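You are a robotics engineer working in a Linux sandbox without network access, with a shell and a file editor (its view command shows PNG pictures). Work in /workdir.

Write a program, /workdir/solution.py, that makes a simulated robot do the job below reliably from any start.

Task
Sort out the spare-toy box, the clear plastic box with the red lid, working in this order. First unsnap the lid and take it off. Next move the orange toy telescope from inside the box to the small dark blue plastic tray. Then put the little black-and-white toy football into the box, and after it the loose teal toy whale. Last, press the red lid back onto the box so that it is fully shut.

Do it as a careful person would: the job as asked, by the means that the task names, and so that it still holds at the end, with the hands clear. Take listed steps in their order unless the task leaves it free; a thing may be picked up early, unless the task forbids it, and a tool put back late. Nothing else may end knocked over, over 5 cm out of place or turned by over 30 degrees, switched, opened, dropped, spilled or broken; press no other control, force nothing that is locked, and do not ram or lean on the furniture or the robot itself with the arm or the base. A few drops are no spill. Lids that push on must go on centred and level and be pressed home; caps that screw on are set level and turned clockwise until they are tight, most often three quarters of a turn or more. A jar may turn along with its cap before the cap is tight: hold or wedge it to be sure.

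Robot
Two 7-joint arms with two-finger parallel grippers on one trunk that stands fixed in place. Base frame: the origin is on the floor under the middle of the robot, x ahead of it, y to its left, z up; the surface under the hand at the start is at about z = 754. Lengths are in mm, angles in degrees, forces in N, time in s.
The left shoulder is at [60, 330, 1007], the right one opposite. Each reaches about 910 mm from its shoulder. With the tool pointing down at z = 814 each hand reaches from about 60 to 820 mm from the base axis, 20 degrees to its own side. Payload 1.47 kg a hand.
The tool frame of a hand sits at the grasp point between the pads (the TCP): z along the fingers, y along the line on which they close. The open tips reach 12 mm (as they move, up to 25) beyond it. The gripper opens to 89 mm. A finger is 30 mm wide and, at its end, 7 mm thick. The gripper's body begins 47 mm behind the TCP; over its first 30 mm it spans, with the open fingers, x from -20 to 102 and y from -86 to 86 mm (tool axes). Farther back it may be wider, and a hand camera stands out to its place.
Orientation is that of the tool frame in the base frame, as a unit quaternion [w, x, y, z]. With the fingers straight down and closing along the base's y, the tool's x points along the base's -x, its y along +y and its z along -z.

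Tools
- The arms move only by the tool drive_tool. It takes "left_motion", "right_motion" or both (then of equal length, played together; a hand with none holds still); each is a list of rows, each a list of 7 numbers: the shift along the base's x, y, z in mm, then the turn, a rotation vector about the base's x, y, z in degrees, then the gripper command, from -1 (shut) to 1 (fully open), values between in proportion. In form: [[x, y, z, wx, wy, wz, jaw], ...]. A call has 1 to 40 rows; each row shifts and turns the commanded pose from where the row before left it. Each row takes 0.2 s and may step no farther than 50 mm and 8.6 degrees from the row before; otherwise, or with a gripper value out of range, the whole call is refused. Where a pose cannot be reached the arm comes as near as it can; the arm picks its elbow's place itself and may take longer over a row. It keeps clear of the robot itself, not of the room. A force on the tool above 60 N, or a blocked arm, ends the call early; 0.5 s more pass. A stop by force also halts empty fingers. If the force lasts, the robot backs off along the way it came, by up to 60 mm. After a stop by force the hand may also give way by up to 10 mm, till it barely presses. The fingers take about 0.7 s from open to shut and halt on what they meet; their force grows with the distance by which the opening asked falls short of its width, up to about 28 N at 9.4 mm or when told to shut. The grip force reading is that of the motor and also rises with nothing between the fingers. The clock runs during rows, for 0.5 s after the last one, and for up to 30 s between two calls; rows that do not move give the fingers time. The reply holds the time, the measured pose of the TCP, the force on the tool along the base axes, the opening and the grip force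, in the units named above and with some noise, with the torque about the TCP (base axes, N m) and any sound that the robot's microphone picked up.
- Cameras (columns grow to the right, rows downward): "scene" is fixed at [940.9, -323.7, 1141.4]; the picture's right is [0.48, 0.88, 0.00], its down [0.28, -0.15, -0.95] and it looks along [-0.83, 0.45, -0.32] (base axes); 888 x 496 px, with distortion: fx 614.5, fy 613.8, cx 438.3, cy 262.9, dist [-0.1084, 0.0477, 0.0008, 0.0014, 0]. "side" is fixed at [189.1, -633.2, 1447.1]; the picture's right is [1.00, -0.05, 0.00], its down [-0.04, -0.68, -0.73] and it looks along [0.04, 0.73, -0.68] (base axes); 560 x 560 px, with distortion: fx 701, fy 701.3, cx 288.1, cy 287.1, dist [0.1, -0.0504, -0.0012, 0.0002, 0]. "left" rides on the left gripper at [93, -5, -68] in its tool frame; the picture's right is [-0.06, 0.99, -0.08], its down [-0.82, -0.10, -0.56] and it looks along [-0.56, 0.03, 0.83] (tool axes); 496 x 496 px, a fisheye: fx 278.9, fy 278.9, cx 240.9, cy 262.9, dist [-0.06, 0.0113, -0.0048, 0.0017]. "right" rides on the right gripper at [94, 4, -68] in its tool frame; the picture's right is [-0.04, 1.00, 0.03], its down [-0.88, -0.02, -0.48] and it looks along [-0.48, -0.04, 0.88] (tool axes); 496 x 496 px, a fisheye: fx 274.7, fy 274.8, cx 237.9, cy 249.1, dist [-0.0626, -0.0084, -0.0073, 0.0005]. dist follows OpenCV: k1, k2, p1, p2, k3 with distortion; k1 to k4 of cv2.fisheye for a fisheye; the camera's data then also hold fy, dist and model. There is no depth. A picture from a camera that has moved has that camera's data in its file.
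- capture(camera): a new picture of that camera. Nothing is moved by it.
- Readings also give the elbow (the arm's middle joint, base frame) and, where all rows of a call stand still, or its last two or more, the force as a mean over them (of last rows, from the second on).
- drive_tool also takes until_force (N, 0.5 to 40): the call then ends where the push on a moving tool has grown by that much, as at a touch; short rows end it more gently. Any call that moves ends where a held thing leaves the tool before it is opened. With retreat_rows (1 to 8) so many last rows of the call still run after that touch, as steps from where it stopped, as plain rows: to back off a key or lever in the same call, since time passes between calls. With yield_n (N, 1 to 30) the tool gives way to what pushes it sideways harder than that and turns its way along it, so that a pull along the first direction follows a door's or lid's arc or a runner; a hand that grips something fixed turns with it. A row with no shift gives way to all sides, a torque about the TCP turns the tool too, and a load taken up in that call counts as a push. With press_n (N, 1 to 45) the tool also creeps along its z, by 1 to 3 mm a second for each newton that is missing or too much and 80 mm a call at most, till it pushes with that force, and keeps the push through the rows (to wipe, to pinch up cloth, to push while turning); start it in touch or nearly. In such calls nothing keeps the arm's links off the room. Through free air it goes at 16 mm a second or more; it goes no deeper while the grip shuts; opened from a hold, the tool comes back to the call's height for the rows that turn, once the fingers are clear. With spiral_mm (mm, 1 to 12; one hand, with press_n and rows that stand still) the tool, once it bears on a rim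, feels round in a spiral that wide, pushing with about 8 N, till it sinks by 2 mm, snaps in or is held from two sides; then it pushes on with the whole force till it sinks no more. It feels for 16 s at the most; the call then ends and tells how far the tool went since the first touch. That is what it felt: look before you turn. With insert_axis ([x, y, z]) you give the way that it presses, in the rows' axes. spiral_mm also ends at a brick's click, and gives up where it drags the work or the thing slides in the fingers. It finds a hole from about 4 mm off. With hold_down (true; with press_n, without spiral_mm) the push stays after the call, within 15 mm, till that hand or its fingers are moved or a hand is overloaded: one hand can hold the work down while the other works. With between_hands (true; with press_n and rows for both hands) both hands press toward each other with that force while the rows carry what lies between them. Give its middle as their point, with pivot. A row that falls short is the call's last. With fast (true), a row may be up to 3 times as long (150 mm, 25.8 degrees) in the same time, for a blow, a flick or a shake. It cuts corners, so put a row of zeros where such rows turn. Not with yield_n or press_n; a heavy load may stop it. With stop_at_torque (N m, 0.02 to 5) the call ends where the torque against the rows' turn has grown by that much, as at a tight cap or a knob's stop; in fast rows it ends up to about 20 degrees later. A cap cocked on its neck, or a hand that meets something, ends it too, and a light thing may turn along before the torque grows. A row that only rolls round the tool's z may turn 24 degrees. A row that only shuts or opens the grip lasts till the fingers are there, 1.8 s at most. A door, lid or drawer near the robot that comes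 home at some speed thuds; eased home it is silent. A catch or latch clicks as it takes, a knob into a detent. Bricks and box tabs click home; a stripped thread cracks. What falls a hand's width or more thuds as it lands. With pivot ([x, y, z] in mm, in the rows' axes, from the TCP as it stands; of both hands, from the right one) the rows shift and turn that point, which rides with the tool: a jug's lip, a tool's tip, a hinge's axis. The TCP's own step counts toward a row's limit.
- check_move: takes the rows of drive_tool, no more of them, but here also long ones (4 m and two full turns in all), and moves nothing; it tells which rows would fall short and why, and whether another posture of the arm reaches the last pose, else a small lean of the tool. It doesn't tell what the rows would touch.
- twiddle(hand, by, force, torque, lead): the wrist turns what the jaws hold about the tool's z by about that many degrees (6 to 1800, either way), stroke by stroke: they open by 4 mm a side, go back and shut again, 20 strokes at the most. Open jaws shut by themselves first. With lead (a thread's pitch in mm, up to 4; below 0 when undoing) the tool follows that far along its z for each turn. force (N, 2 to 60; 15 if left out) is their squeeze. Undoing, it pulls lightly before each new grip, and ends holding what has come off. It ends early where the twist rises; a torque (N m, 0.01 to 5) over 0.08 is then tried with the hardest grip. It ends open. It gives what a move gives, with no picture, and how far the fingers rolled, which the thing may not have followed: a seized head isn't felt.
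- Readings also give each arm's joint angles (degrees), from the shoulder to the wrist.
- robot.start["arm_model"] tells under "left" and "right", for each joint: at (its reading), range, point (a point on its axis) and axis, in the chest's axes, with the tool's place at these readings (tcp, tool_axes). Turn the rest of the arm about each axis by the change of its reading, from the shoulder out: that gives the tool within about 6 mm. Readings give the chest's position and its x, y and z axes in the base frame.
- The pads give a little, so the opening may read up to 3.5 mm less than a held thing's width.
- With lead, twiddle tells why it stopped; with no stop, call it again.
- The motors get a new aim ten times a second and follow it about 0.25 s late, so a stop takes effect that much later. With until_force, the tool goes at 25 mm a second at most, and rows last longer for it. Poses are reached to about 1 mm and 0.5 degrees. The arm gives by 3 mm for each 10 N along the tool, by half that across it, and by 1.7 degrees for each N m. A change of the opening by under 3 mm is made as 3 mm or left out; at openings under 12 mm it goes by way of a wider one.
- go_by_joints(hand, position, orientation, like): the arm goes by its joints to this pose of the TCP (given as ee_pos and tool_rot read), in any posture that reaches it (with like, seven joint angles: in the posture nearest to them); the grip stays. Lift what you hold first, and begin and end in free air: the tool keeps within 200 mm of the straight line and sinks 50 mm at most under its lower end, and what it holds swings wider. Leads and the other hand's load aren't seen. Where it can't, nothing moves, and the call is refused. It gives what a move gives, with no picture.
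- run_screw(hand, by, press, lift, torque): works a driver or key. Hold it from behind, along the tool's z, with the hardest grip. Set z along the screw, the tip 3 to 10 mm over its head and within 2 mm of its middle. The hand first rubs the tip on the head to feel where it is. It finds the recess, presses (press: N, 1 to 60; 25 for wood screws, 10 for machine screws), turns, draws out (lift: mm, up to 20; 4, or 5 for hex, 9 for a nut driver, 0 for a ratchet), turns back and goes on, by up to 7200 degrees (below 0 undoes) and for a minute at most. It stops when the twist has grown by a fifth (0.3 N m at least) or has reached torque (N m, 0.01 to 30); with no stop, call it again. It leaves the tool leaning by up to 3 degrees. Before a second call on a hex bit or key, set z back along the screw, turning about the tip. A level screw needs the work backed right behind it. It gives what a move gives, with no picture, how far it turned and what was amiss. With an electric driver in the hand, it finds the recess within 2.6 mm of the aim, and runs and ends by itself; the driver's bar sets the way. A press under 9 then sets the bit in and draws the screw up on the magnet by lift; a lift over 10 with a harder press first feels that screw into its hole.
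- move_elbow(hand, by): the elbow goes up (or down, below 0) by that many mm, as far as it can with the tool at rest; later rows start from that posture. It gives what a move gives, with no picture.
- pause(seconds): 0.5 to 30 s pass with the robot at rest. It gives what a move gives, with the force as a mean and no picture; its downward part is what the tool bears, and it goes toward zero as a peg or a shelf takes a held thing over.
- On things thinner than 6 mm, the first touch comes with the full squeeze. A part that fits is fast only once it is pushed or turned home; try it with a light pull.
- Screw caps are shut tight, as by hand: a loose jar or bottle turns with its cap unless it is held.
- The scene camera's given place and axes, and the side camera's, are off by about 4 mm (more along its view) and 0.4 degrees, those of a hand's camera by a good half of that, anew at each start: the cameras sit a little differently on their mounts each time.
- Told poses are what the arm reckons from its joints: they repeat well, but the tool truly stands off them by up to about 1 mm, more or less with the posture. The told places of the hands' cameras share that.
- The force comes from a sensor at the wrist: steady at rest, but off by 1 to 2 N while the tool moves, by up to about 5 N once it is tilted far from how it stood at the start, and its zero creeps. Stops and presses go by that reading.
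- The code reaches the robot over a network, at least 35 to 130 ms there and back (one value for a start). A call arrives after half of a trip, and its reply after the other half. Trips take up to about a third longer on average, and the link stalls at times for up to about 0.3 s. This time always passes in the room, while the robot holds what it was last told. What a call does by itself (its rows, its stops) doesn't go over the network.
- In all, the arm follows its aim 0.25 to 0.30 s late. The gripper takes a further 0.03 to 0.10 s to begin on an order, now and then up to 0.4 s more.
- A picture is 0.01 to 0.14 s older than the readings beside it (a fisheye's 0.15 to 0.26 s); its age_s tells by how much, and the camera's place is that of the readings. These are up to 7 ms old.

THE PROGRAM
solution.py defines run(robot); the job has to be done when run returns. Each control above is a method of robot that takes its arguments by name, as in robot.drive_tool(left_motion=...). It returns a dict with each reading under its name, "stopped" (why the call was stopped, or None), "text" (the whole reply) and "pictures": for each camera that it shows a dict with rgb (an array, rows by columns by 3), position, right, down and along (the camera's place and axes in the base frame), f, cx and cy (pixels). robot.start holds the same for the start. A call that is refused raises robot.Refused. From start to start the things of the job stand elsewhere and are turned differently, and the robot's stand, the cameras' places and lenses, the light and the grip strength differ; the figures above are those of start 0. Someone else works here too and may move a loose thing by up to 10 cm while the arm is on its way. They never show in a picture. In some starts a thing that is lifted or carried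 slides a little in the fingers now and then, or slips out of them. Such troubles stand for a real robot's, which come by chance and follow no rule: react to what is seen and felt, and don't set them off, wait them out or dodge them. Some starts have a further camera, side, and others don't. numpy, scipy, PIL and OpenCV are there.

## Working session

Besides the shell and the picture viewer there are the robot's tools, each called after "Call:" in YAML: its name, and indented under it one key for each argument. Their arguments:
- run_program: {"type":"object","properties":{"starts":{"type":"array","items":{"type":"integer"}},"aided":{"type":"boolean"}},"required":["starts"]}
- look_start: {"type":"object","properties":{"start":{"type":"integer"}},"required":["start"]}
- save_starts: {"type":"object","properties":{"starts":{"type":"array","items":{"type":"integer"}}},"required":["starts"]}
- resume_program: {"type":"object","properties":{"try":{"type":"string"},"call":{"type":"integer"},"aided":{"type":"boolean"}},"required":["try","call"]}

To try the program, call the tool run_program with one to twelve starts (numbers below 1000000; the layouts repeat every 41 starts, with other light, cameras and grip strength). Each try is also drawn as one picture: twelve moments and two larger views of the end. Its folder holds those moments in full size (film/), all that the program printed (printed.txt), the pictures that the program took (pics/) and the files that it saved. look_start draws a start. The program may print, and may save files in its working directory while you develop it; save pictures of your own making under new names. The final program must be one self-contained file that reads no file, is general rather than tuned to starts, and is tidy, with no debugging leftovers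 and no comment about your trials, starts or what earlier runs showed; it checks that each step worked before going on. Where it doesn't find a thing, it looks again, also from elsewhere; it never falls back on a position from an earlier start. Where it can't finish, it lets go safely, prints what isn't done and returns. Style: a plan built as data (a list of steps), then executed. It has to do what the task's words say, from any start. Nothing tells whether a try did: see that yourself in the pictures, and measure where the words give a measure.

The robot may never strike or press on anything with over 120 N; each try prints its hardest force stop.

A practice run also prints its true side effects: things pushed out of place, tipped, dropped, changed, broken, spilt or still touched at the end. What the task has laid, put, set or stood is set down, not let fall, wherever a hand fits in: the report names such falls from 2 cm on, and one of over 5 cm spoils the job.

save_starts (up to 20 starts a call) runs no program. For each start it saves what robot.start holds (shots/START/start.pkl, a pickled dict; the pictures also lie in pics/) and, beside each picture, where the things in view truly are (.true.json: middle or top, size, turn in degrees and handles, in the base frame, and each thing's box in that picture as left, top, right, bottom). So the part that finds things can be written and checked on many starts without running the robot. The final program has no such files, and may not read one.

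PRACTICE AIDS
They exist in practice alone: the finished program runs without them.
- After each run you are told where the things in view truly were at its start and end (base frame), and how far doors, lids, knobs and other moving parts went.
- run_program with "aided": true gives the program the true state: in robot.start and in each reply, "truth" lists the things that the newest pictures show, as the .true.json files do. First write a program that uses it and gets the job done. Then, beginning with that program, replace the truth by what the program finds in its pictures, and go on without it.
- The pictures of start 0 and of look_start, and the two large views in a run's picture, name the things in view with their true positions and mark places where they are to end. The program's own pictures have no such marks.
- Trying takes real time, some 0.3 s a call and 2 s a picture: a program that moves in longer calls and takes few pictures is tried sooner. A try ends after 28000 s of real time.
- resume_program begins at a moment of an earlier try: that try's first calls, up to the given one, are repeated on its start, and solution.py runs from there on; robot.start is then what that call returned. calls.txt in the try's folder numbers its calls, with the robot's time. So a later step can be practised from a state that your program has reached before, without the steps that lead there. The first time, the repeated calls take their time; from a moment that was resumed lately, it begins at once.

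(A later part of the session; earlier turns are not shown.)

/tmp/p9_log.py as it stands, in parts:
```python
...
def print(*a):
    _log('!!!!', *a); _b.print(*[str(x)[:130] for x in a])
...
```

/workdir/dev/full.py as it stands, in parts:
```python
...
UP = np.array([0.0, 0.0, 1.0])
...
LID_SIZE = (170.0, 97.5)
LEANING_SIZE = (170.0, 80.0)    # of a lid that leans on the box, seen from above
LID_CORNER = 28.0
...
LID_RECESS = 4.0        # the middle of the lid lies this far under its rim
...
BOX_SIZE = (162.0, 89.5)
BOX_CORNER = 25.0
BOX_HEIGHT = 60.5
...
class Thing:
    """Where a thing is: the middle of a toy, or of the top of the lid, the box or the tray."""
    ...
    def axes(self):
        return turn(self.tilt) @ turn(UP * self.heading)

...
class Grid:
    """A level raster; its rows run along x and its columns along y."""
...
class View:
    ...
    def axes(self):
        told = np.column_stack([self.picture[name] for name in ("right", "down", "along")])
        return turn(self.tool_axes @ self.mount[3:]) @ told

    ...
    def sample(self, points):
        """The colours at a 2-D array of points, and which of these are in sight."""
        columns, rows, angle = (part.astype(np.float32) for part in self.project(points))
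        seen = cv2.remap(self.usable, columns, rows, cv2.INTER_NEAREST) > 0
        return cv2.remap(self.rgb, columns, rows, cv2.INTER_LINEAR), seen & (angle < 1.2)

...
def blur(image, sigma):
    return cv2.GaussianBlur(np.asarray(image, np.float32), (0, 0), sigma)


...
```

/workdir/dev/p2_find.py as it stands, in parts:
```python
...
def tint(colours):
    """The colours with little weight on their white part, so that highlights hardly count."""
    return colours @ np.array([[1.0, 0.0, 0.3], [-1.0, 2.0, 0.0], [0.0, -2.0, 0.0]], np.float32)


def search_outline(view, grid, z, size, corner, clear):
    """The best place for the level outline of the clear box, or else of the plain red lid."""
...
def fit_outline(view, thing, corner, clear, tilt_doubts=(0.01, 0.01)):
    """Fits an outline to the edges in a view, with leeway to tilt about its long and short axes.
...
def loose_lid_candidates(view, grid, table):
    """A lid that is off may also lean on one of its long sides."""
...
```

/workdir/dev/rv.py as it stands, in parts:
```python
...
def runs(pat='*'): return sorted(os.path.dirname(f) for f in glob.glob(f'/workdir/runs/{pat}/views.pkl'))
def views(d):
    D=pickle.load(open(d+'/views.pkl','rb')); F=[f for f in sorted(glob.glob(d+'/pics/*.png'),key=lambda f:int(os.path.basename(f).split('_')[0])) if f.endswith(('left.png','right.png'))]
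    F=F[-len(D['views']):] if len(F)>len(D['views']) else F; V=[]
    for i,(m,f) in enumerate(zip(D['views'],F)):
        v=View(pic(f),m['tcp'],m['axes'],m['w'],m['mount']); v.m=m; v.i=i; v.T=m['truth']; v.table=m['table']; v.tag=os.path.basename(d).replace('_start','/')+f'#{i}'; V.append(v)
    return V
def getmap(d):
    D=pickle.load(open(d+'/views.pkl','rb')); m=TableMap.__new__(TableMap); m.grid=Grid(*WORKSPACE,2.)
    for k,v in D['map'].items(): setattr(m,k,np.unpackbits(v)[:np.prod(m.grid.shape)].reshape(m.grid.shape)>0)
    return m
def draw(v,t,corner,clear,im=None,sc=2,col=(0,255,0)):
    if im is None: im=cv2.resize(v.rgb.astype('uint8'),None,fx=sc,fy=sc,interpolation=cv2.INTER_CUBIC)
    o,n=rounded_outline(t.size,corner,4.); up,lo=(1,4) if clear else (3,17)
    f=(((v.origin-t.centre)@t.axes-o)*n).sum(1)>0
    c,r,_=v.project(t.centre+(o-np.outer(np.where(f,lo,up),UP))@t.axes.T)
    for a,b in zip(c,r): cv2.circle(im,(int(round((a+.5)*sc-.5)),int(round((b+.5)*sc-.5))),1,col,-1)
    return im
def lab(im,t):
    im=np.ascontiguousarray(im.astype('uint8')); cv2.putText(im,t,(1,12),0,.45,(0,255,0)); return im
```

```bash
cd /workdir/runs && sed -n '/====  press/,$p' 032_start71/log.txt | cut -c1-175 | sed 's/ q \[[^]]*\]//' | head -190
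```

```text
====  press the lid back onto the box
82 171.6 travel<rest R [ 299.4 -450.5 1020.5] h153 F [0.3 0.  0.1] w21.3 
83 174.7 travel<locate L [352.4  85.1 889.4] h-179 F [ 0.2 -0.6  0.7] w23.5 
84 LOOK #17 left
      spot box [399.5  86.  809.3] h1.5 tilt[ 0. -0.] s1.00
85 177.3 travel<locate L [341.6 216.9 851.4] h-177 F [0.  0.1 0.4] w23.5 
86 LOOK #18 left
      spot lid [390.3 220.2 771.6] h2.7 tilt[-0.1  3. ] s1.00
87 179.1 travel<pinch L [390.5 262.5 834.2] h-177 F [-0.1 -0.5  0.5] w23.5 
88 181.5 travel<pinch L [389.8 262.4 790.5] h-178 F [ 0.  -0.1  0.2] w23.5 
89 LOOK #19 left
      fit lid [389.9 219.7 772. ] h2.8 tilt[-0.3  3.1] s1.00 moved [-0.4 -0.4  0.4]
90 182.8 pinch<put_on_lid L [388.5 263.2 777. ] h-177 F [0.  0.1 0.4] w23.5 
91 185.0 pinch<put_on_lid L [388.  262.3 766.4] h-177 F [-0.1 -0.2  1. ] w23.5 TOUCH
92 185.8 pinch<put_on_lid L [388.1 262.3 766.3] h-177 F [-0.9  0.1  3.1] w23.5 
93 186.8 pinch<put_on_lid L [388.4 262.4 766.5] h-177 F [-0.8  0.7  6.7] w12.0 
94 188.9 lift_lid<put_on_lid L [387.2 272.7 843.6] h-177 F [0.3 0.2 0.1] w12.0 
95 191.3 put_on_lid<shut_box L [397.7 129.9 840.7] h-179 F [-0.1  0.1 -0.1] w12.0 
96 LOOK #20 left
      fit lid [399.1  85.8 844.6] h1.8 tilt[1.9 0.4] s0.93 moved [ 0.3 -1.2  1.3]
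97 193.4 hook_lid<put_on_lid L [394.3 136.5 837.8] h-179 F [-0.1  0.   0.3] w12.0 
98 197.6 hook_lid<put_on_lid L [397.7 127.6 819.3] h-179 F [0.  0.2 0. ] w12.0 
99 199.8 hook_lid<put_on_lid L [398.3 125.  819. ] h-178 F [ 0.2 -0.2  2.5] w12.0 TOUCH
!!!! press the lid back onto the box: the lid caught on the rim of the box
100 201.7 lift_lid<set_lid_aside L [398.6 126.1 843.4] h-178 F [-0.1  0.1  0. ] w12.0 
101 203.8 set_lid_aside<let_go L [394.2 264.7 843. ] h-179 F [-0.1 -0.1  0.3] w12.0 
102 208.6 set_lid_aside<let_go L [394.  264.8 774.4] h-179 F [-0.1  0.4  0.1] w12.0 TOUCH
103 210.4 release<set_lid_aside L [394.9 264.8 773.2] h-179 F [0.  0.2 0.5] w23.2 
104 211.7 release<set_lid_aside L [393.8 264.5 833.5] h-179 F [-0.5  0.1  0.4] w23.2 
105 212.9 travel<locate L [345.8 219.5 855.5] h-178 F [ 0.2 -0.1  0.3] w23.2 
106 LOOK #21 left
      spot lid [396.4 224.6 771.5] h1.3 tilt[-0.7  3.1] s1.00
107 215.9 travel<locate L [349.8  85.3 888.7] h-178 F [-0.1  0.   0.5] w23.2 
108 LOOK #22 left
      spot box [398.2  82.4 809.4] h1.9 tilt[-0. -0.] s1.00
109 218.5 travel<locate L [346.7 223.  850.6] h-179 F [-0.2 -0.1  0.5] w23.2 
110 LOOK #23 left
      spot lid [396.4 224.6 771.5] h1.2 tilt[-0.6  3.2] s1.00
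111 221.1 travel<pinch L [395.3 267.2 834.3] h-179 F [-0.5 -0.1  0.8] w23.2 
112 224.2 travel<pinch L [396.6 267.2 791.1] h-179 F [-0.3 -0.1  0.3] w23.2 
113 LOOK #24 left
      fit lid [396.2 223.9 771.4] h1.1 tilt[-0.8  3.3] s0.99 moved [-0.2 -0.7 -0.1]
114 225.6 pinch<put_on_lid L [395.5 268.1 776.9] h-179 F [-0.4  0.   0.7] w23.2 
115 227.9 pinch<put_on_lid L [394.7 267.3 766. ] h-179 F [-0.5  0.   1. ] w23.2 TOUCH
116 228.6 pinch<put_on_lid L [394.9 267.4 765.9] h-179 F [-0.5  0.3  2.9] w22.7 
117 229.6 pinch<put_on_lid L [395.4 267.1 766.5] h-179 F [ 0.9 -0.1  1.9] w12.0 
118 231.8 lift_lid<put_on_lid L [395.  277.5 844.1] h-179 F [-0.2  0.1 -0.1] w12.0 
119 233.4 put_on_lid<shut_box L [396.6 124.9 841.5] h-178 F [0.  0.2 0.5] w0.0 stopped in row 5 (left hand): the held thing left the tool; the 
!!!! press the lid back onto the box: the left arm was stopped in row 5 (left hand): the held thing left the tool; the commanded pose is now the measured one
120 234.7 travel<locate L [347.5  80.  925.2] h-178 F [ 0.2 -0.2  0.5] w22.1 
121 LOOK #25 left
      spot lid [397.1  93.9 822.9] h2.2 tilt[-9.9 -1. ] s1.00
122 236.3 travel<locate L [346.7  92.4 903.2] h-178 F [-0.2  0.1  0.6] w22.1 
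123 LOOK #26 left
      spot lid [397.2  93.4 821.8] h2.4 tilt[-8.9 -0.6] s1.00
124 238.5 travel<pinch L [395.1 139.1 834.9] h-177 F [-0.5  0.1  0.3] w22.1 
125 LOOK #27 left
      fit lid [397.1  93.4 824.1] h2.4 tilt[-9.4 -0.7] s0.97 moved [-0.1  0.   2.3]
126 239.8 pinch<take_off_lid L [395.1 137.3 825.3] h-178 F [ 0.2 -0.1  0.6] w22.1 
127 242.5 pinch<take_off_lid L [395.8 134.8 811.5] h-178 F [-0.2  0.   1.1] w22.1 TOUCH
128 243.3 pinch<take_off_lid L [396.1 134.7 811.3] h-178 F [0.2 0.1 2.7] w22.1 
129 244.3 pinch<take_off_lid L [395.4 134.1 811.7] h-178 F [ 0.2 -0.1  3.7] w12.0 
130 245.7 lift_lid<set_lid_aside L [395.3 135.5 842.6] h-177 F [-0.1  0.2  0. ] w12.0 
131 247.6 set_lid_aside<let_go L [391.5 260.7 843. ] h-178 F [ 0.  -0.2  0.2] w12.0 
132 252.9 set_lid_aside<let_go L [391.8 260.4 770.7] h-178 F [0.1 0.  1. ] w12.0 TOUCH
133 253.9 release<set_lid_aside L [391.8 260.4 770.7] h-178 F [-0.2 -0.2  0.8] w23.2 
134 255.4 release<set_lid_aside L [391.4 260.2 834.7] h-178 F [ 0.2 -0.3  0.7] w23.2 
135 256.4 travel<locate L [343.1 215.9 855.9] h-178 F [0.  0.  0.5] w23.2 
136 LOOK #28 left
      spot lid [394.  218.1 771.2] h2.5 tilt[-0.4  3.2] s1.00
137 259.4 travel<locate L [348.7  81.2 889.8] h-178 F [ 0.1 -0.1  0.3] w23.2 
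138 LOOK #29 left
      spot box [396.4  80.5 809.7] h1.9 tilt[ 0. -0.] s1.00
139 261.9 travel<locate L [344.7 215.7 850.8] h-177 F [-0.3  0.   0.5] w23.2 
140 LOOK #30 left
      spot lid [393.8 217.8 771.5] h2.4 tilt[0.1 3.1] s1.00
141 264.4 travel<pinch L [392.9 260.3 834.3] h-177 F [-0.1  0.   0.6] w23.2 
142 267.6 travel<pinch L [393.8 260.2 792.3] h-177 F [-0.1  0.1  0.8] w23.2 
143 LOOK #31 left
      fit lid [393.7 217.3 771.7] h2.6 tilt[-0.2  3.1] s0.96 moved [-0.  -0.5  0.2]
144 268.9 pinch<put_on_lid L [392.3 262.  777.9] h-178 F [ 0.1 -0.1  0.7] w23.2 
145 271.3 pinch<put_on_lid L [391.9 260.5 766.5] h-178 F [-0.1  0.   1. ] w23.2 TOUCH
146 272.1 pinch<put_on_lid L [392.  260.6 766.3] h-178 F [-0.5  0.3  2.9] w22.7 
147 273.2 pinch<put_on_lid L [392.2 260.4 766.3] h-178 F [ 0.6 -0.3  2.1] w12.0 
148 275.4 lift_lid<put_on_lid L [390.7 270.9 843. ] h-178 F [-0.1  0.   0.2] w12.0 
149 276.6 put_on_lid<shut_box L [393.2 167.8 841.4] h-178 F [0.1 0.1 0.2] w0.0 stopped in row 4 (left hand): the held thing left the tool; the 
!!!! press the lid back onto the box: the left arm was stopped in row 4 (left hand): the held thing left the tool; the commanded pose is now the measured one
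150 277.8 travel<locate L [343.9 123.7 925.1] h-178 F [-0.4 -0.2  0.7] w22.1 
151 LOOK #32 left
      spot lid [387.   63.  805.8] h5.0 tilt[40.7 -3.1] s0.47
152 281.3 travel<locate L [337.2  58.7 886.1] h-175 F [0.4 0.  1.2] w22.1 
153 LOOK #33 left
      spot lid [380.1  75.  770.3] h2.3 tilt[ 0.  -1.1] s0.43
154 284.3 travel<locate L [346.4  79.  889.1] h-178 F [0.  0.2 0.7] w22.1 
155 LOOK #34 left
      spot box NONE
156 287.7 travel<search L [ 430.2  259.9 1058.6] h90 F [-0.1  0.   0.4] w22.1 
157 LOOK #35 left
      spot box NONE
158 291.4 travel<search L [ 400.5  200.1 1058.6] h-180 F [-0.5  0.   0.4] w22.1 
159 LOOK #36 left
      spot box NONE
160 294.0 travel<rest L [ 300.3  450.1 1018.7] h-153 F [ 0.2 -0.2  0.5] w22.1 
161 298.0 travel<search R [ 429.9 -141.  1059.6] h-90 F [ 0.5 -0.5  0.2] w21.3 
162 LOOK #37 right
      spot box [398.6  80.9 806.8] h2.3 tilt[-0. -0.] s0.55
163 301.6 travel<search R [ 480.1 -150.7 1059.5] h180 F [-0.1 -0.6  0.1] w21.3 
164 LOOK #38 right
      spot box NONE
165 305.3 travel<search R [ 330.3  -60.6 1059.2] h-90 F [ 0.3 -0.3  0.1] w21.3 
166 LOOK #39 right
      spot box NONE
167 307.7 travel<search R [ 479.8   58.4 1059.8] h-90 F [ 0.4 -0.2  0.1] w21.3 
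168 LOOK #40 right
      spot box NONE
169 313.1 travel<rest R [ 299.3 -450.8 1019.7] h153 F [0.2 0.  0.1] w21.3 
170 316.3 travel<locate L [349.9  79.4 886.2] h-178 F [-0.4  0.1  0.2] w22.1 
171 LOOK #41 left
      spot box NONE
172 320.5 travel<search L [ 430.3  260.8 1059.5] h90 F [-0.1  0.1  0.5] w22.1 
173 LOOK #42 left
      spot box NONE
174 324.1 travel<search L [ 400.7  200.2 1059.1] h180 F [-0.3  0.1  0.3] w22.1 
175 LOOK #43 left
      spot box NONE
176 326.8 travel<rest L [ 299.9  450.3 1018.8] h-154 F [-0.1 -0.4  0.4] w22.1 
177 330.8 travel<search R [ 430.4 -141.7 1058.9] h-90 F [ 0.2 -0.8  0.1] w21.3 
178 LOOK #44 right
      spot box [397.9  81.  806.9] h2.3 tilt[-0. -0.] s0.60
179 335.6 travel<rest R [ 298.9 -450.9 1019.2] h153 F [ 0.4 -0.2 -0.1] w21.3 
180 338.8 travel<locate L [348.9  80.7 887.3] h-178 F [-0.1  0.   0.6] w22.1 
181 LOOK #45 left
      spot box NONE
182 342.9 travel<search L [ 430.2  260.3 1060.1] h90 F [-0.1  0.   0.6] w22.1 
183 LOOK #46 left
      spot box NONE
184 346.6 travel<search L [ 400.   200.8 1059. ] h-180 F [0.5 0.  0.4] w22.1 
185 LOOK #47 left
      spot box NONE
186 349.2 travel<rest L [ 299.   450.7 1019.4] h-154 F [-0.4 -0.2  0.7] w22.1 
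187 353.2 travel<search R [ 430.4 -141.  1060.1] h-90 F [ 0.3 -0.5  0. ] w21.3 
188 LOOK #48 right
      spot box [398.1  80.9 806.8] h2.2 tilt[-0. -0.] s0.59
189 357.9 travel<rest R [ 299.  -450.8 1019.7] h153 F [ 0.5 -0.1 -0.3] w21.3 
190 361.1 travel<locate L [349.1  80.8 887.3] h-178 F [-0.3  0.1  0.6] w22.1 
191 LOOK #49 left
      spot box NONE
192 365.2 travel<search L [ 430.2  260.5 1060.1] h90 F [0.  0.2 0.6] w22.1 
193 LOOK #50 left
      spot box NONE
194 368.9 travel<search L [ 399.8  200.4 1060.3] h180 F [ 0.  -0.1  0.5] w22.1 
195 LOOK #51 left
      spot box NONE
196 371.8 travel<rest L [ 299.1  450.7 1020.2] h-153 F [ 0.  -0.4  0.8] w22.1 
197 375.9 travel<search R [ 430.  -141.2 1058.7] h-90 F [-0.1 -0.2  0. ] w21.3 
198 LOOK #52 right
      spot box [397.9  81.4 806.7] h2.4 tilt[-0. -0.] s0.60
199 380.6 travel<rest R [ 301.1 -450.6 1019.5] h154 F [-0.1 -0.1  0.2] w21.3 
200 383.8 travel<locate L [347.7  81.1 886.8] h-178 F [-0.1  0.   0.4] w22.1 
201 LOOK #53 left
      spot box NONE
!!!! press the lid back onto the box: the box cannot be made out from close by
202 385.0 travel<locate L [330.5  74.2 851.4] h-178 F [-0.2  0.   0.4] w22.1 
203 LOOK #54 left
      spot lid [371.4  70.4 779.5] h2.3 tilt[ 4.9 -2.1] s0.30
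204 391.1 travel<search L [ 429.6  260.4 1058.9] h90 F [-0.1  0.2  0.3] w22.1 
205 LOOK #55 left
      spot lid [393.3 157.9 793.9] h3.2 tilt[-44.4  -1.3] s0.92
206 398.0 travel<locate L [342.6 155.2 874.5] h-177 F [-0.2 -0.3  0.6] w22.1 
207 LOOK #56 left
      spot lid [392.6 156.8 794.7] h2.7 tilt[-42.7  -1.7] s0.93
208 401.1 travel<locate L [342.5 155.6 875.8] h-177 F [ 0.  -0.1  0.6] w22.1 
209 LOOK #57 left
      spot lid [392.8 156.9 794.7] h2.8 tilt[-42.6  -1.9] s0.90
210 405.1 travel<pinch L [390.6 202.7 834.9] h-177 F [0.2 0.  0.6] w16.8 
211 407.8 travel<pinch L [390.2 202.6 781. ] h-177 F [0.2 0.1 0.6] w16.8 
212 LOOK #58 left
      fit lid [392.5 157.9 796.3] h3.1 tilt[-42.9  -2.4] s0.84 moved [-0.3  0.9  1.6]
213 409.2 pinch<take_off_lid L [390.4 194.9 772.8] h-177 F [-0.1 -0.1  0.2] w16.8 
214 412.1 pinch<take_off_lid L [391.3 184.8 763.3] h-177 F [0.1 0.2 0.5] w16.8 TOUCH
215 412.8 pinch<take_off_lid L [391.3 184.9 763. ] h-177 F [-0.2  0.3  2.2] w17.1 
216 413.8 pinch<take_off_lid L [391.3 185.  763. ] h-177 F [-0.3  0.4  0.7] w12.0 
Traceback (most recent call last):
  File "solution.py", line 1472, in _perform2
    try: return _perform(s, step)
                ~~~~~~~~^^^^^^^^^
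  File "solution.py", line 827, in perform
    step.action(self, *step.arguments)
    ~~~~~~~~~~~^^^^^^^^^^^^^^^^^^^^^^^
  File "solution.py", line 1190, in shut_box
```

```bash
cd /workdir/runs && grep -n -B6 -A8 "stopped" 032_start123/log.txt | cut -c1-250 | head -50; for s in 64 68 72 100 101 102 103 115 120 123 124; do echo $s; grep "press_lid<shut" 032_start$s/log.txt | cut -c1-200 | sed 's/ q \[[^]]*\]//'; done
```

```text
58-41 94.6 pick<move_toy R [364.9 151.7 758.7] h-75 F [-0.3  0.1  0.6] w20.8 q [ 78  35 -23 104  18  45 -59] 
59-42 97.2 pick<move_toy R [363.5 151.6 840.2] h-75 F [ 0.2  0.2 -0.7] w20.8 q [ 78  27 -24 101  13  55 -56] 
60-43 100.4 travel<locate R [ 268.5 -225.9  840. ] h-129 F [-0.1  0.2 -0.3] w20.8 q [ 52 -48 -29 170 -25  57  -4] 
61-44 LOOK #9 right
62-      spot tray [ 305.7 -182.5  778.9] h50.4 tilt[0. 0.] s0.75
63-45 101.8 put<move_toy R [ 301.7 -186.9  827. ] h-129 F [-0.2  0.2 -0.3] w20.8 q [ 59 -32 -31 163 -22  47  -4] 
64:46 106.9 put<move_toy R [ 301.  -187.9  758.4] h-129 F [-0.1  0.3  0.2] w20.8 q [ 62 -16 -36 167 -20  27  -6] stopped in row 23 (right hand): the force on the tool passed its limit at 60 N (the readin stops so far: 1, the hardest at 60 N
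65-47 107.9 release<put R [ 301.1 -187.9  758.4] h-129 F [ 0.   0.1 -0.1] w31.9 q [ 62 -16 -36 167 -20  27  -6]  stops so far: 1, the hardest at 60 N
66-48 109.5 release<put R [ 301.2 -188.   840.2] h-129 F [-0.1  0.3 -0.4] w31.9 q [ 57 -34 -29 162 -20  50  -4]  stops so far: 1, the hardest at 60 N
67-49 110.5 travel<locate R [ 269.1 -227.   839.7] h-129 F [-0.1 -0.2 -0.6] w31.9 q [ 51 -48 -28 170 -25  57  -5]  stops so far: 1, the hardest at 60 N
68-50 LOOK #10 right
69-      spot tray [ 308.7 -180.2  778.9] h50.4 tilt[0. 0.] s0.85
70-      spot telescope [ 306.5 -182.6  768.9] h230.4 tilt[0. 0.] s0.97
71-     table 754.9 mounts [ 0.6 -1.3  1.5 -0.1 -0.1  0.3] [-3.3  0.9 -0.7 -0.1 -0.2 -0.1]
72-====  put the football into the box
64
106 212.3 press_lid<shut_box L [360.1 139.9 818.2] h-178 F [-5.1  4.4 39. ] w0.0  heard: snap
107 214.4 press_lid<shut_box L [359.4 139.6 843.9] h-178 F [-0.4 -0.2  0.5] w0.0 
68
184 329.1 press_lid<shut_box L [513.2 203.1 823.5] h-179 F [-3.3  0.4 37.6] w0.0  heard: snap
185 331.9 press_lid<shut_box L [512.  203.8 844. ] h-179 F [ 0.5 -0.6 -0.1] w0.0 
72
139 263.4 press_lid<shut_box L [417.   56.5 818.6] h-178 F [-5.7  4.3 39. ] w0.0  heard: snap
140 265.6 press_lid<shut_box L [417.1  56.7 841.7] h-178 F [-0.2  0.  -0.3] w0.0 
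100
106 211.8 press_lid<shut_box L [428.6 127.8 813.8] h-167 F [-5.5  4.4 39.5] w0.0  heard: snap
107 213.8 press_lid<shut_box L [427.7 128.3 836.6] h-167 F [-0.1  0.  -0.7] w0.0 
101
105 208.5 press_lid<shut_box L [390.5  34.2 814.5] h168 F [-4.1  4.5 39.6] w0.0  heard: snap
106 210.5 press_lid<shut_box L [389.8  34.2 838.1] h168 F [0.  0.1 0.6] w0.0 
102
106 207.9 press_lid<shut_box L [434.3 150.2 809.6] h-172 F [-4.6  3.6 39.2] w0.0  heard: snap
107 209.9 press_lid<shut_box L [433.6 151.1 831.8] h-172 F [ 0.   0.  -0.6] w0.0 
103
106 214.0 press_lid<shut_box L [386.6 185.  817.4] h-170 F [-4.6  0.9 38.7] w0.0  heard: snap
107 215.9 press_lid<shut_box L [385.3 185.7 844.6] h-170 F [-0.2 -0.4  0.1] w0.0 
115
124 248.2 press_lid<shut_box L [429.5 152.  818.8] h172 F [-4.1  2.4 39.1] w0.0  heard: snap
125 250.2 press_lid<shut_box L [428.8 151.9 841.6] h172 F [ 0.1 -0.1  0. ] w0.0 
120
106 213.8 press_lid<shut_box L [377.4  49.1 809.5] h169 F [-4.8  4.9 39.5] w0.0  heard: snap
107 215.8 press_lid<shut_box L [376.5  49.7 833.9] h169 F [ 0.2 -0.1 -0.1] w0.0 
123
105 205.8 press_lid<shut_box L [363.  150.6 816.9] h-166 F [-6.6  3.  41.4] w0.0  heard: snap stops so far: 1, the hardest at 60 N
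106 207.8 press_lid<shut_box L [362.5 150.9 841.4] h-166 F [-0.4  0.2 -0.5] w0.0  stops so far: 1, the hardest at 60 N
124
137 251.0 press_lid<shut_box L [526.7 183.9 802.9] h167 F [-7.7  3.7 40.4] w0.0  heard: snap
138 253.0 press_lid<shut_box L [525.3 183.7 824.3] h167 F [-0.3  0.  -0.4] w0.0 
```

```bash
cd /workdir/dev && cat > g4.py <<'E'
from rv import *
d='/workdir/runs/032_start71'
V=views(d); m=getmap(d)
ims=[]
for i in (32,33,34,54,56,37):
    v=V[i]; th=v.m['things'].get('lid'); print(v.tag,v.m['who'],v.table)
    g=Grid((395,120,0),215,2.)
    C=loose_lid_candidates(v,g,v.table)
    for c in sorted(C,key=lambda c:-c.score)[:3]: print('   ',c.centre,round(c.heading,1),c.tilt,round(c.score,2))
    r=search_outline(v,g,v.table+42,LEANING_SIZE,LID_CORNER,False); print('   rough lean',r.centre,r.heading,r.score)
    r=search_outline(v,g,v.table+BOX_HEIGHT,BOX_SIZE,BOX_CORNER,True); b=fit_outline(v,r,BOX_CORNER,True); print('   box',r.centre,r.score,b.centre,b.score)
    c=max(C,key=lambda c:c.score)
    im=draw(v,c,LID_CORNER,False); im=draw(v,b,BOX_CORNER,True,im,col=(0,255,255))
    ims.append(lab(cv2.resize(im,(600,600),interpolation=cv2.INTER_AREA),v.tag))
cv2.imwrite('/workdir/dev/g4.png',np.vstack([np.hstack(ims[:3]),np.hstack(ims[3:])])[...,::-1])
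E
python3 g4.py; sed -n 44,48p /workdir/runs/032_start123/calls.txt | cut -c1-600; ls /workdir/runs/032_start123
```

```text
032/71#32 locate<locate_lid 749.3497031086622
    [392.6 158.2 794. ] 3.0 [-42.9  -1.9   0. ] 0.62
    [392.8 158.5 793.5] 3.1 [-41.7  -1.6   0. ] 0.62
    [389.8 150.  807. ] -0.9 [-62.6  -6.7   0. ] 0.52
   rough lean [392.  147.  791.3] 3.0 0.30714213848114014
   box [396.   81.  809.8] 0.4696228504180908 [396.2  79.3 807.4] 0.95
032/71#33 locate<locate_lid 749.3497031086622
    [379.4  77.1 774. ] 2.1 [-8.7 -1.7  0. ] 0.4
    [394.9  89.2 799.1] 10.0 [-60.   -4.5   0. ] 0.3
    [389.8  77.7 800.3] -1.9 [-60.4  -9.6   0. ] 0.29
   rough lean [392.   75.  791.3] 6.0 0.24647822976112366
   box [398.   81.  809.8] 0.3339639902114868 [396.7  79.2 808.3] 0.75625
032/71#34 locate<put_on_lid 749.3497031086622
    [394.8  80.9 804.3] 2.1 [-0.  -0.3  0. ] 0.32
    [393.8  60.2 805.2] 2.9 [38.9  0.7  0. ] 0.3
    [376.8  69.  774. ] 1.7 [8.1 2.3 0. ] 0.3
   rough lean [390.   71.  791.3] 0.0 0.2505190670490265
   box [398.   81.  809.8] 0.38707736134529114 [396.5  78.9 808.9] 0.725
032/71#54 locate<locate_lid 749.3497031086622
    [371.3  70.5 779.4] 2.4 [ 4.7 -2.1  0. ] 0.32
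    [398.5  80.2 797.3] 1.4 [-61.2  -4.6   0. ] 0.27
    [395.3  87.4 802.5] 0.9 [-57.1  -5.8   0. ] 0.25
   rough lean [400.   77.  791.3] 3.0 0.22262093424797058
   box [318.  -63.  809.8] 0.2868979871273041 [316.3 -65.1 809.4] 0.68125
032/71#56 locate<locate_lid 749.3497031086622
    [392.6 156.8 794.8] 2.7 [-42.7  -1.8   0. ] 0.93
    [392.6 156.8 794.7] 2.7 [-42.7  -1.7   0. ] 0.93
    [392.6 156.8 794.7] 2.7 [-42.7  -1.7   0. ] 0.93
   rough lean [394.  143.  791.3] 3.0 0.4593217372894287
   box [398.   79.  809.8] 0.36339113116264343 [396.1  77.7 808.6] 0.6875
032/71#37 search<locate 749.3497031086622
    [394.8  77.3 803.9] -7.7 [-58.4  -1.9   0. ] 0.35
    [394.   72.2 802.6] -9.3 [-58.7  -2.9   0. ] 0.33
    [401.7  80.3 793.4] 10.5 [-44.2   5.3   0. ] 0.32
   rough lean [398.   79.  791.3] 0.0 0.2302430421113968
   box [398.   75.  809.8] 0.4466061294078827 [398.6  80.9 806.8] 0.8442622950819673
44 100.7 s capture
45 101.8 s drive_tool
46 106.9 s drive_tool
47 107.9 s drive_tool
48 109.5 s drive_tool
calls.txt
film
film.png
log.txt
pics
printed.txt
solution.py
views.pkl
```

View /workdir/dev/g4.png

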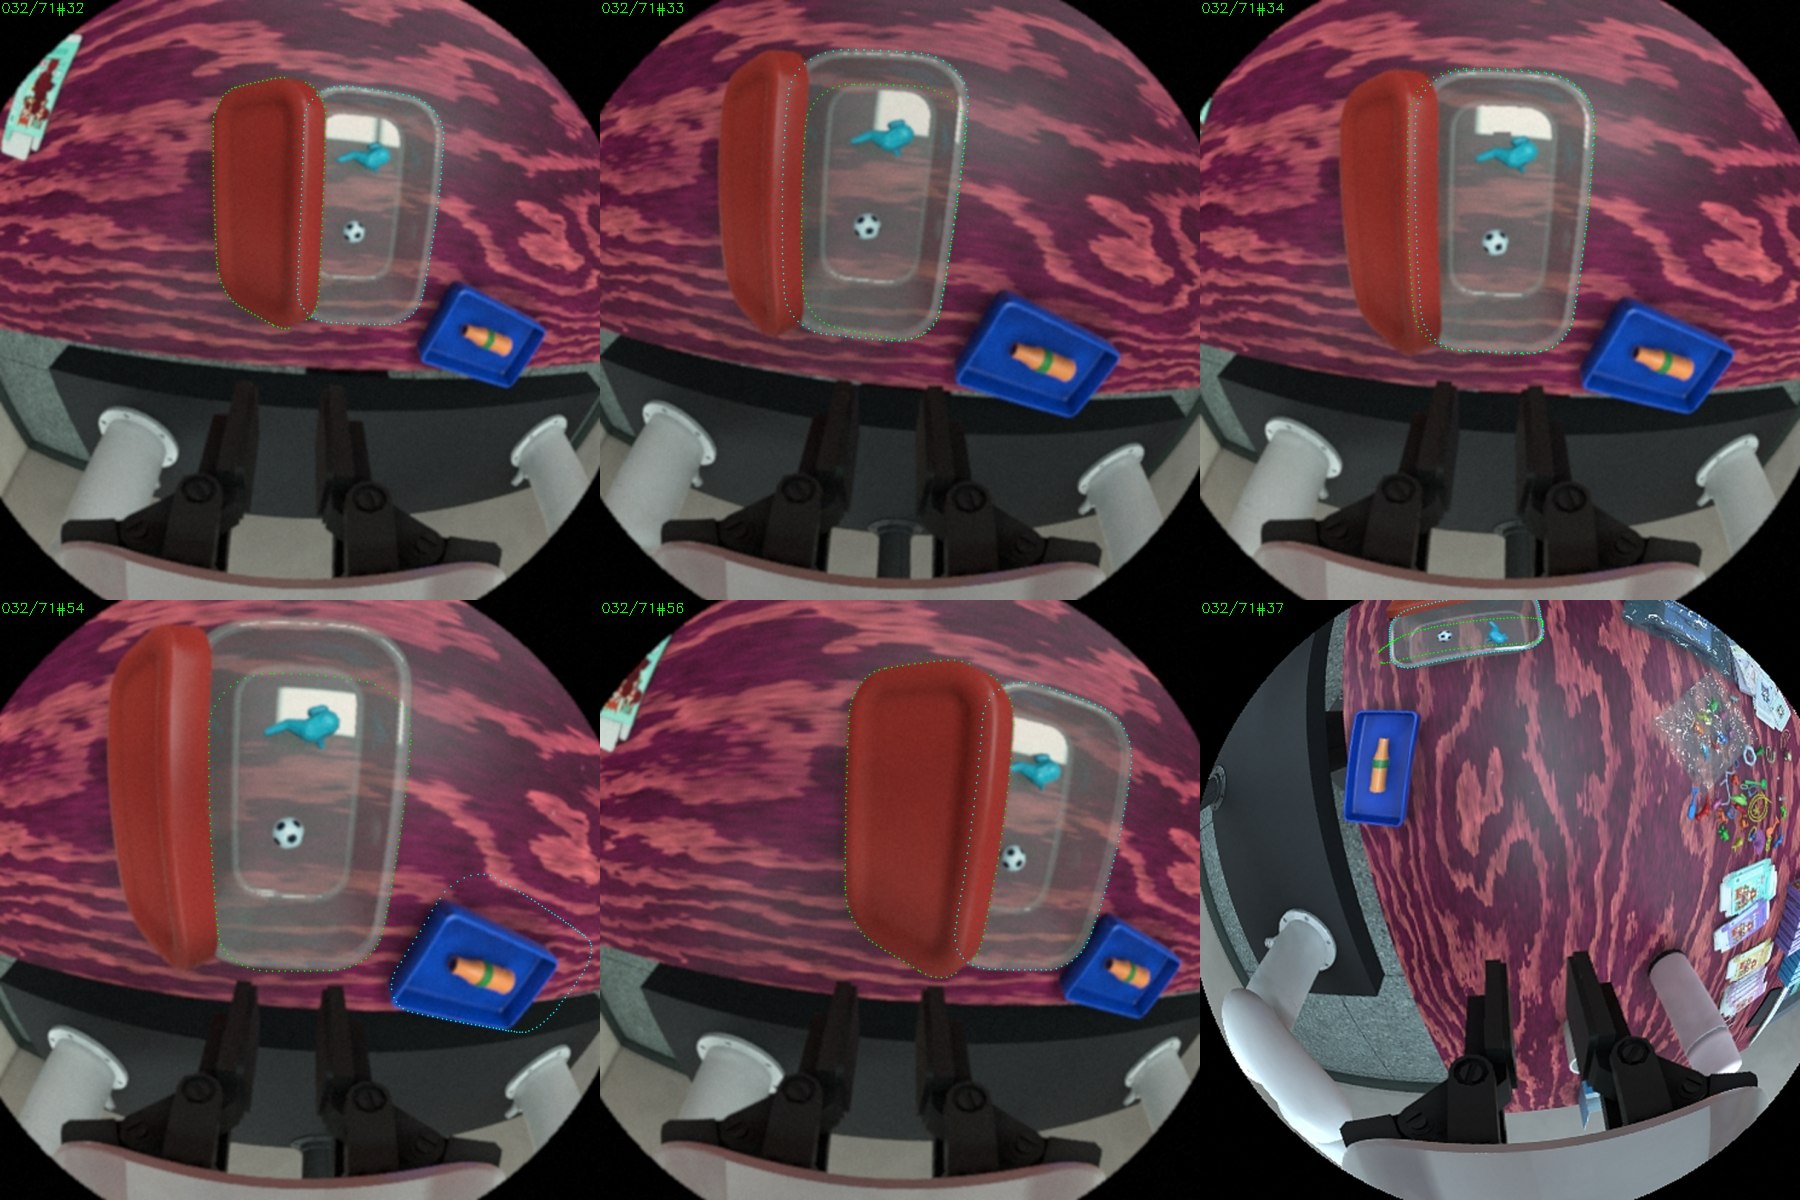

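```bash
cd /workdir/dev && cat > g5.py <<'E'
from rv import *
from multiprocessing import Pool
def face(v,l):
    a,b=np.meshgrid(np.arange(-62,63,2.),np.arange(-26,27,2.),indexing='ij')
    P=l.centre+np.stack([a,b,a*0-LID_RECESS],-1)@l.axes.T
    c,s=v.sample(P); c=blur(c,.8)
    if s.mean()<.3: return np.full(4,np.nan)
    sx,sy=np.gradient(tint(c),axis=(0,1)); r=blur(np.sqrt((sx**2+sy**2).sum(2)),1.5)
    q=(c[...,0]/(c[...,1]+1))[s]
    return np.array([np.percentile(q,10),np.median(q),np.percentile(q,90),(1/(1+(r/4)**2))[s].mean()])
def job(d):
    out=[]
    for v in views(d):
        T=v.T.get('lid'); B=v.T.get('spare toy box')
        if T is None or T.get('tilt',0)>8 or B is None: continue
        if any(k in v.m['who'] for k in ('locate_lid','survey')):
            out.append(('lid '+v.m['who'][:6],v.tag,face(v,Thing(T['c']+8.5*UP,T['yaw'],LID_SIZE))))
        if v.m['who'].startswith('locate<put_on'):
            out.append(('box',v.tag,face(v,Thing(B['c']+10*UP,B['yaw'],LID_SIZE))))
            out.append(('table',v.tag,face(v,Thing(B['c']+(60,-110,0),B['yaw'],LID_SIZE))))
    return out
if __name__=='__main__':
    D=[d for p in ('018*','019*','022*','029*','030*') for d in runs(p)]
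    with Pool(2) as p: R=sum(p.map(job,D),[])
    np.set_printoptions(precision=2)
    for k in sorted({r[0] for r in R}):
        A=np.array([r[2] for r in R if r[0]==k]); print(k,len(A)); print(np.nanpercentile(A,(0,2,10,50,90,98,100),axis=0).T)
E
time python3 g5.py; grep -l "tilt\[ *-\?[2-6][0-9]\." /workdir/runs/0[12]*/log.txt /workdir/runs/03*/log.txt
```

```text
box 58
[[0.78 0.79 0.82 0.89 0.93 0.95 0.98]
 [0.95 0.96 0.98 1.04 1.11 1.15 1.16]
 [1.03 1.04 1.07 1.16 1.24 1.26 1.3 ]
 [0.31 0.34 0.36 0.42 0.46 0.51 0.51]]
lid locate 223
[[1.32 1.34 1.39 1.51 1.62 1.76 2.18]
 [1.56 1.61 1.72 1.93 2.13 2.28 2.4 ]
 [1.68 1.69 1.83 2.07 2.28 2.41 2.5 ]
 [0.8  0.84 0.86 0.9  0.92 0.94 0.95]]
lid survey 220
[[1.24 1.29 1.39 1.66 2.28 2.54 2.7 ]
 [1.29 1.42 1.52 1.87 2.47 2.7  2.81]
 [1.38 1.55 1.63 2.01 2.56 2.8  2.91]
 [0.59 0.63 0.81 0.91 0.95 0.96 0.97]]
table 58
[[0.55 0.63 1.12 1.23 1.33 1.4  1.41]
 [0.8  0.8  1.22 1.38 1.6  1.7  1.79]
 [1.29 1.34 1.42 1.59 1.96 2.13 2.23]
 [0.15 0.15 0.28 0.47 0.56 0.63 0.66]]
/workdir/runs/022_start13/log.txt
/workdir/runs/025_start13/log.txt
/workdir/runs/029_start48/log.txt
/workdir/runs/032_start71/log.txt
real	0m24.136s
user	0m43.459s
sys	0m1.999s
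```

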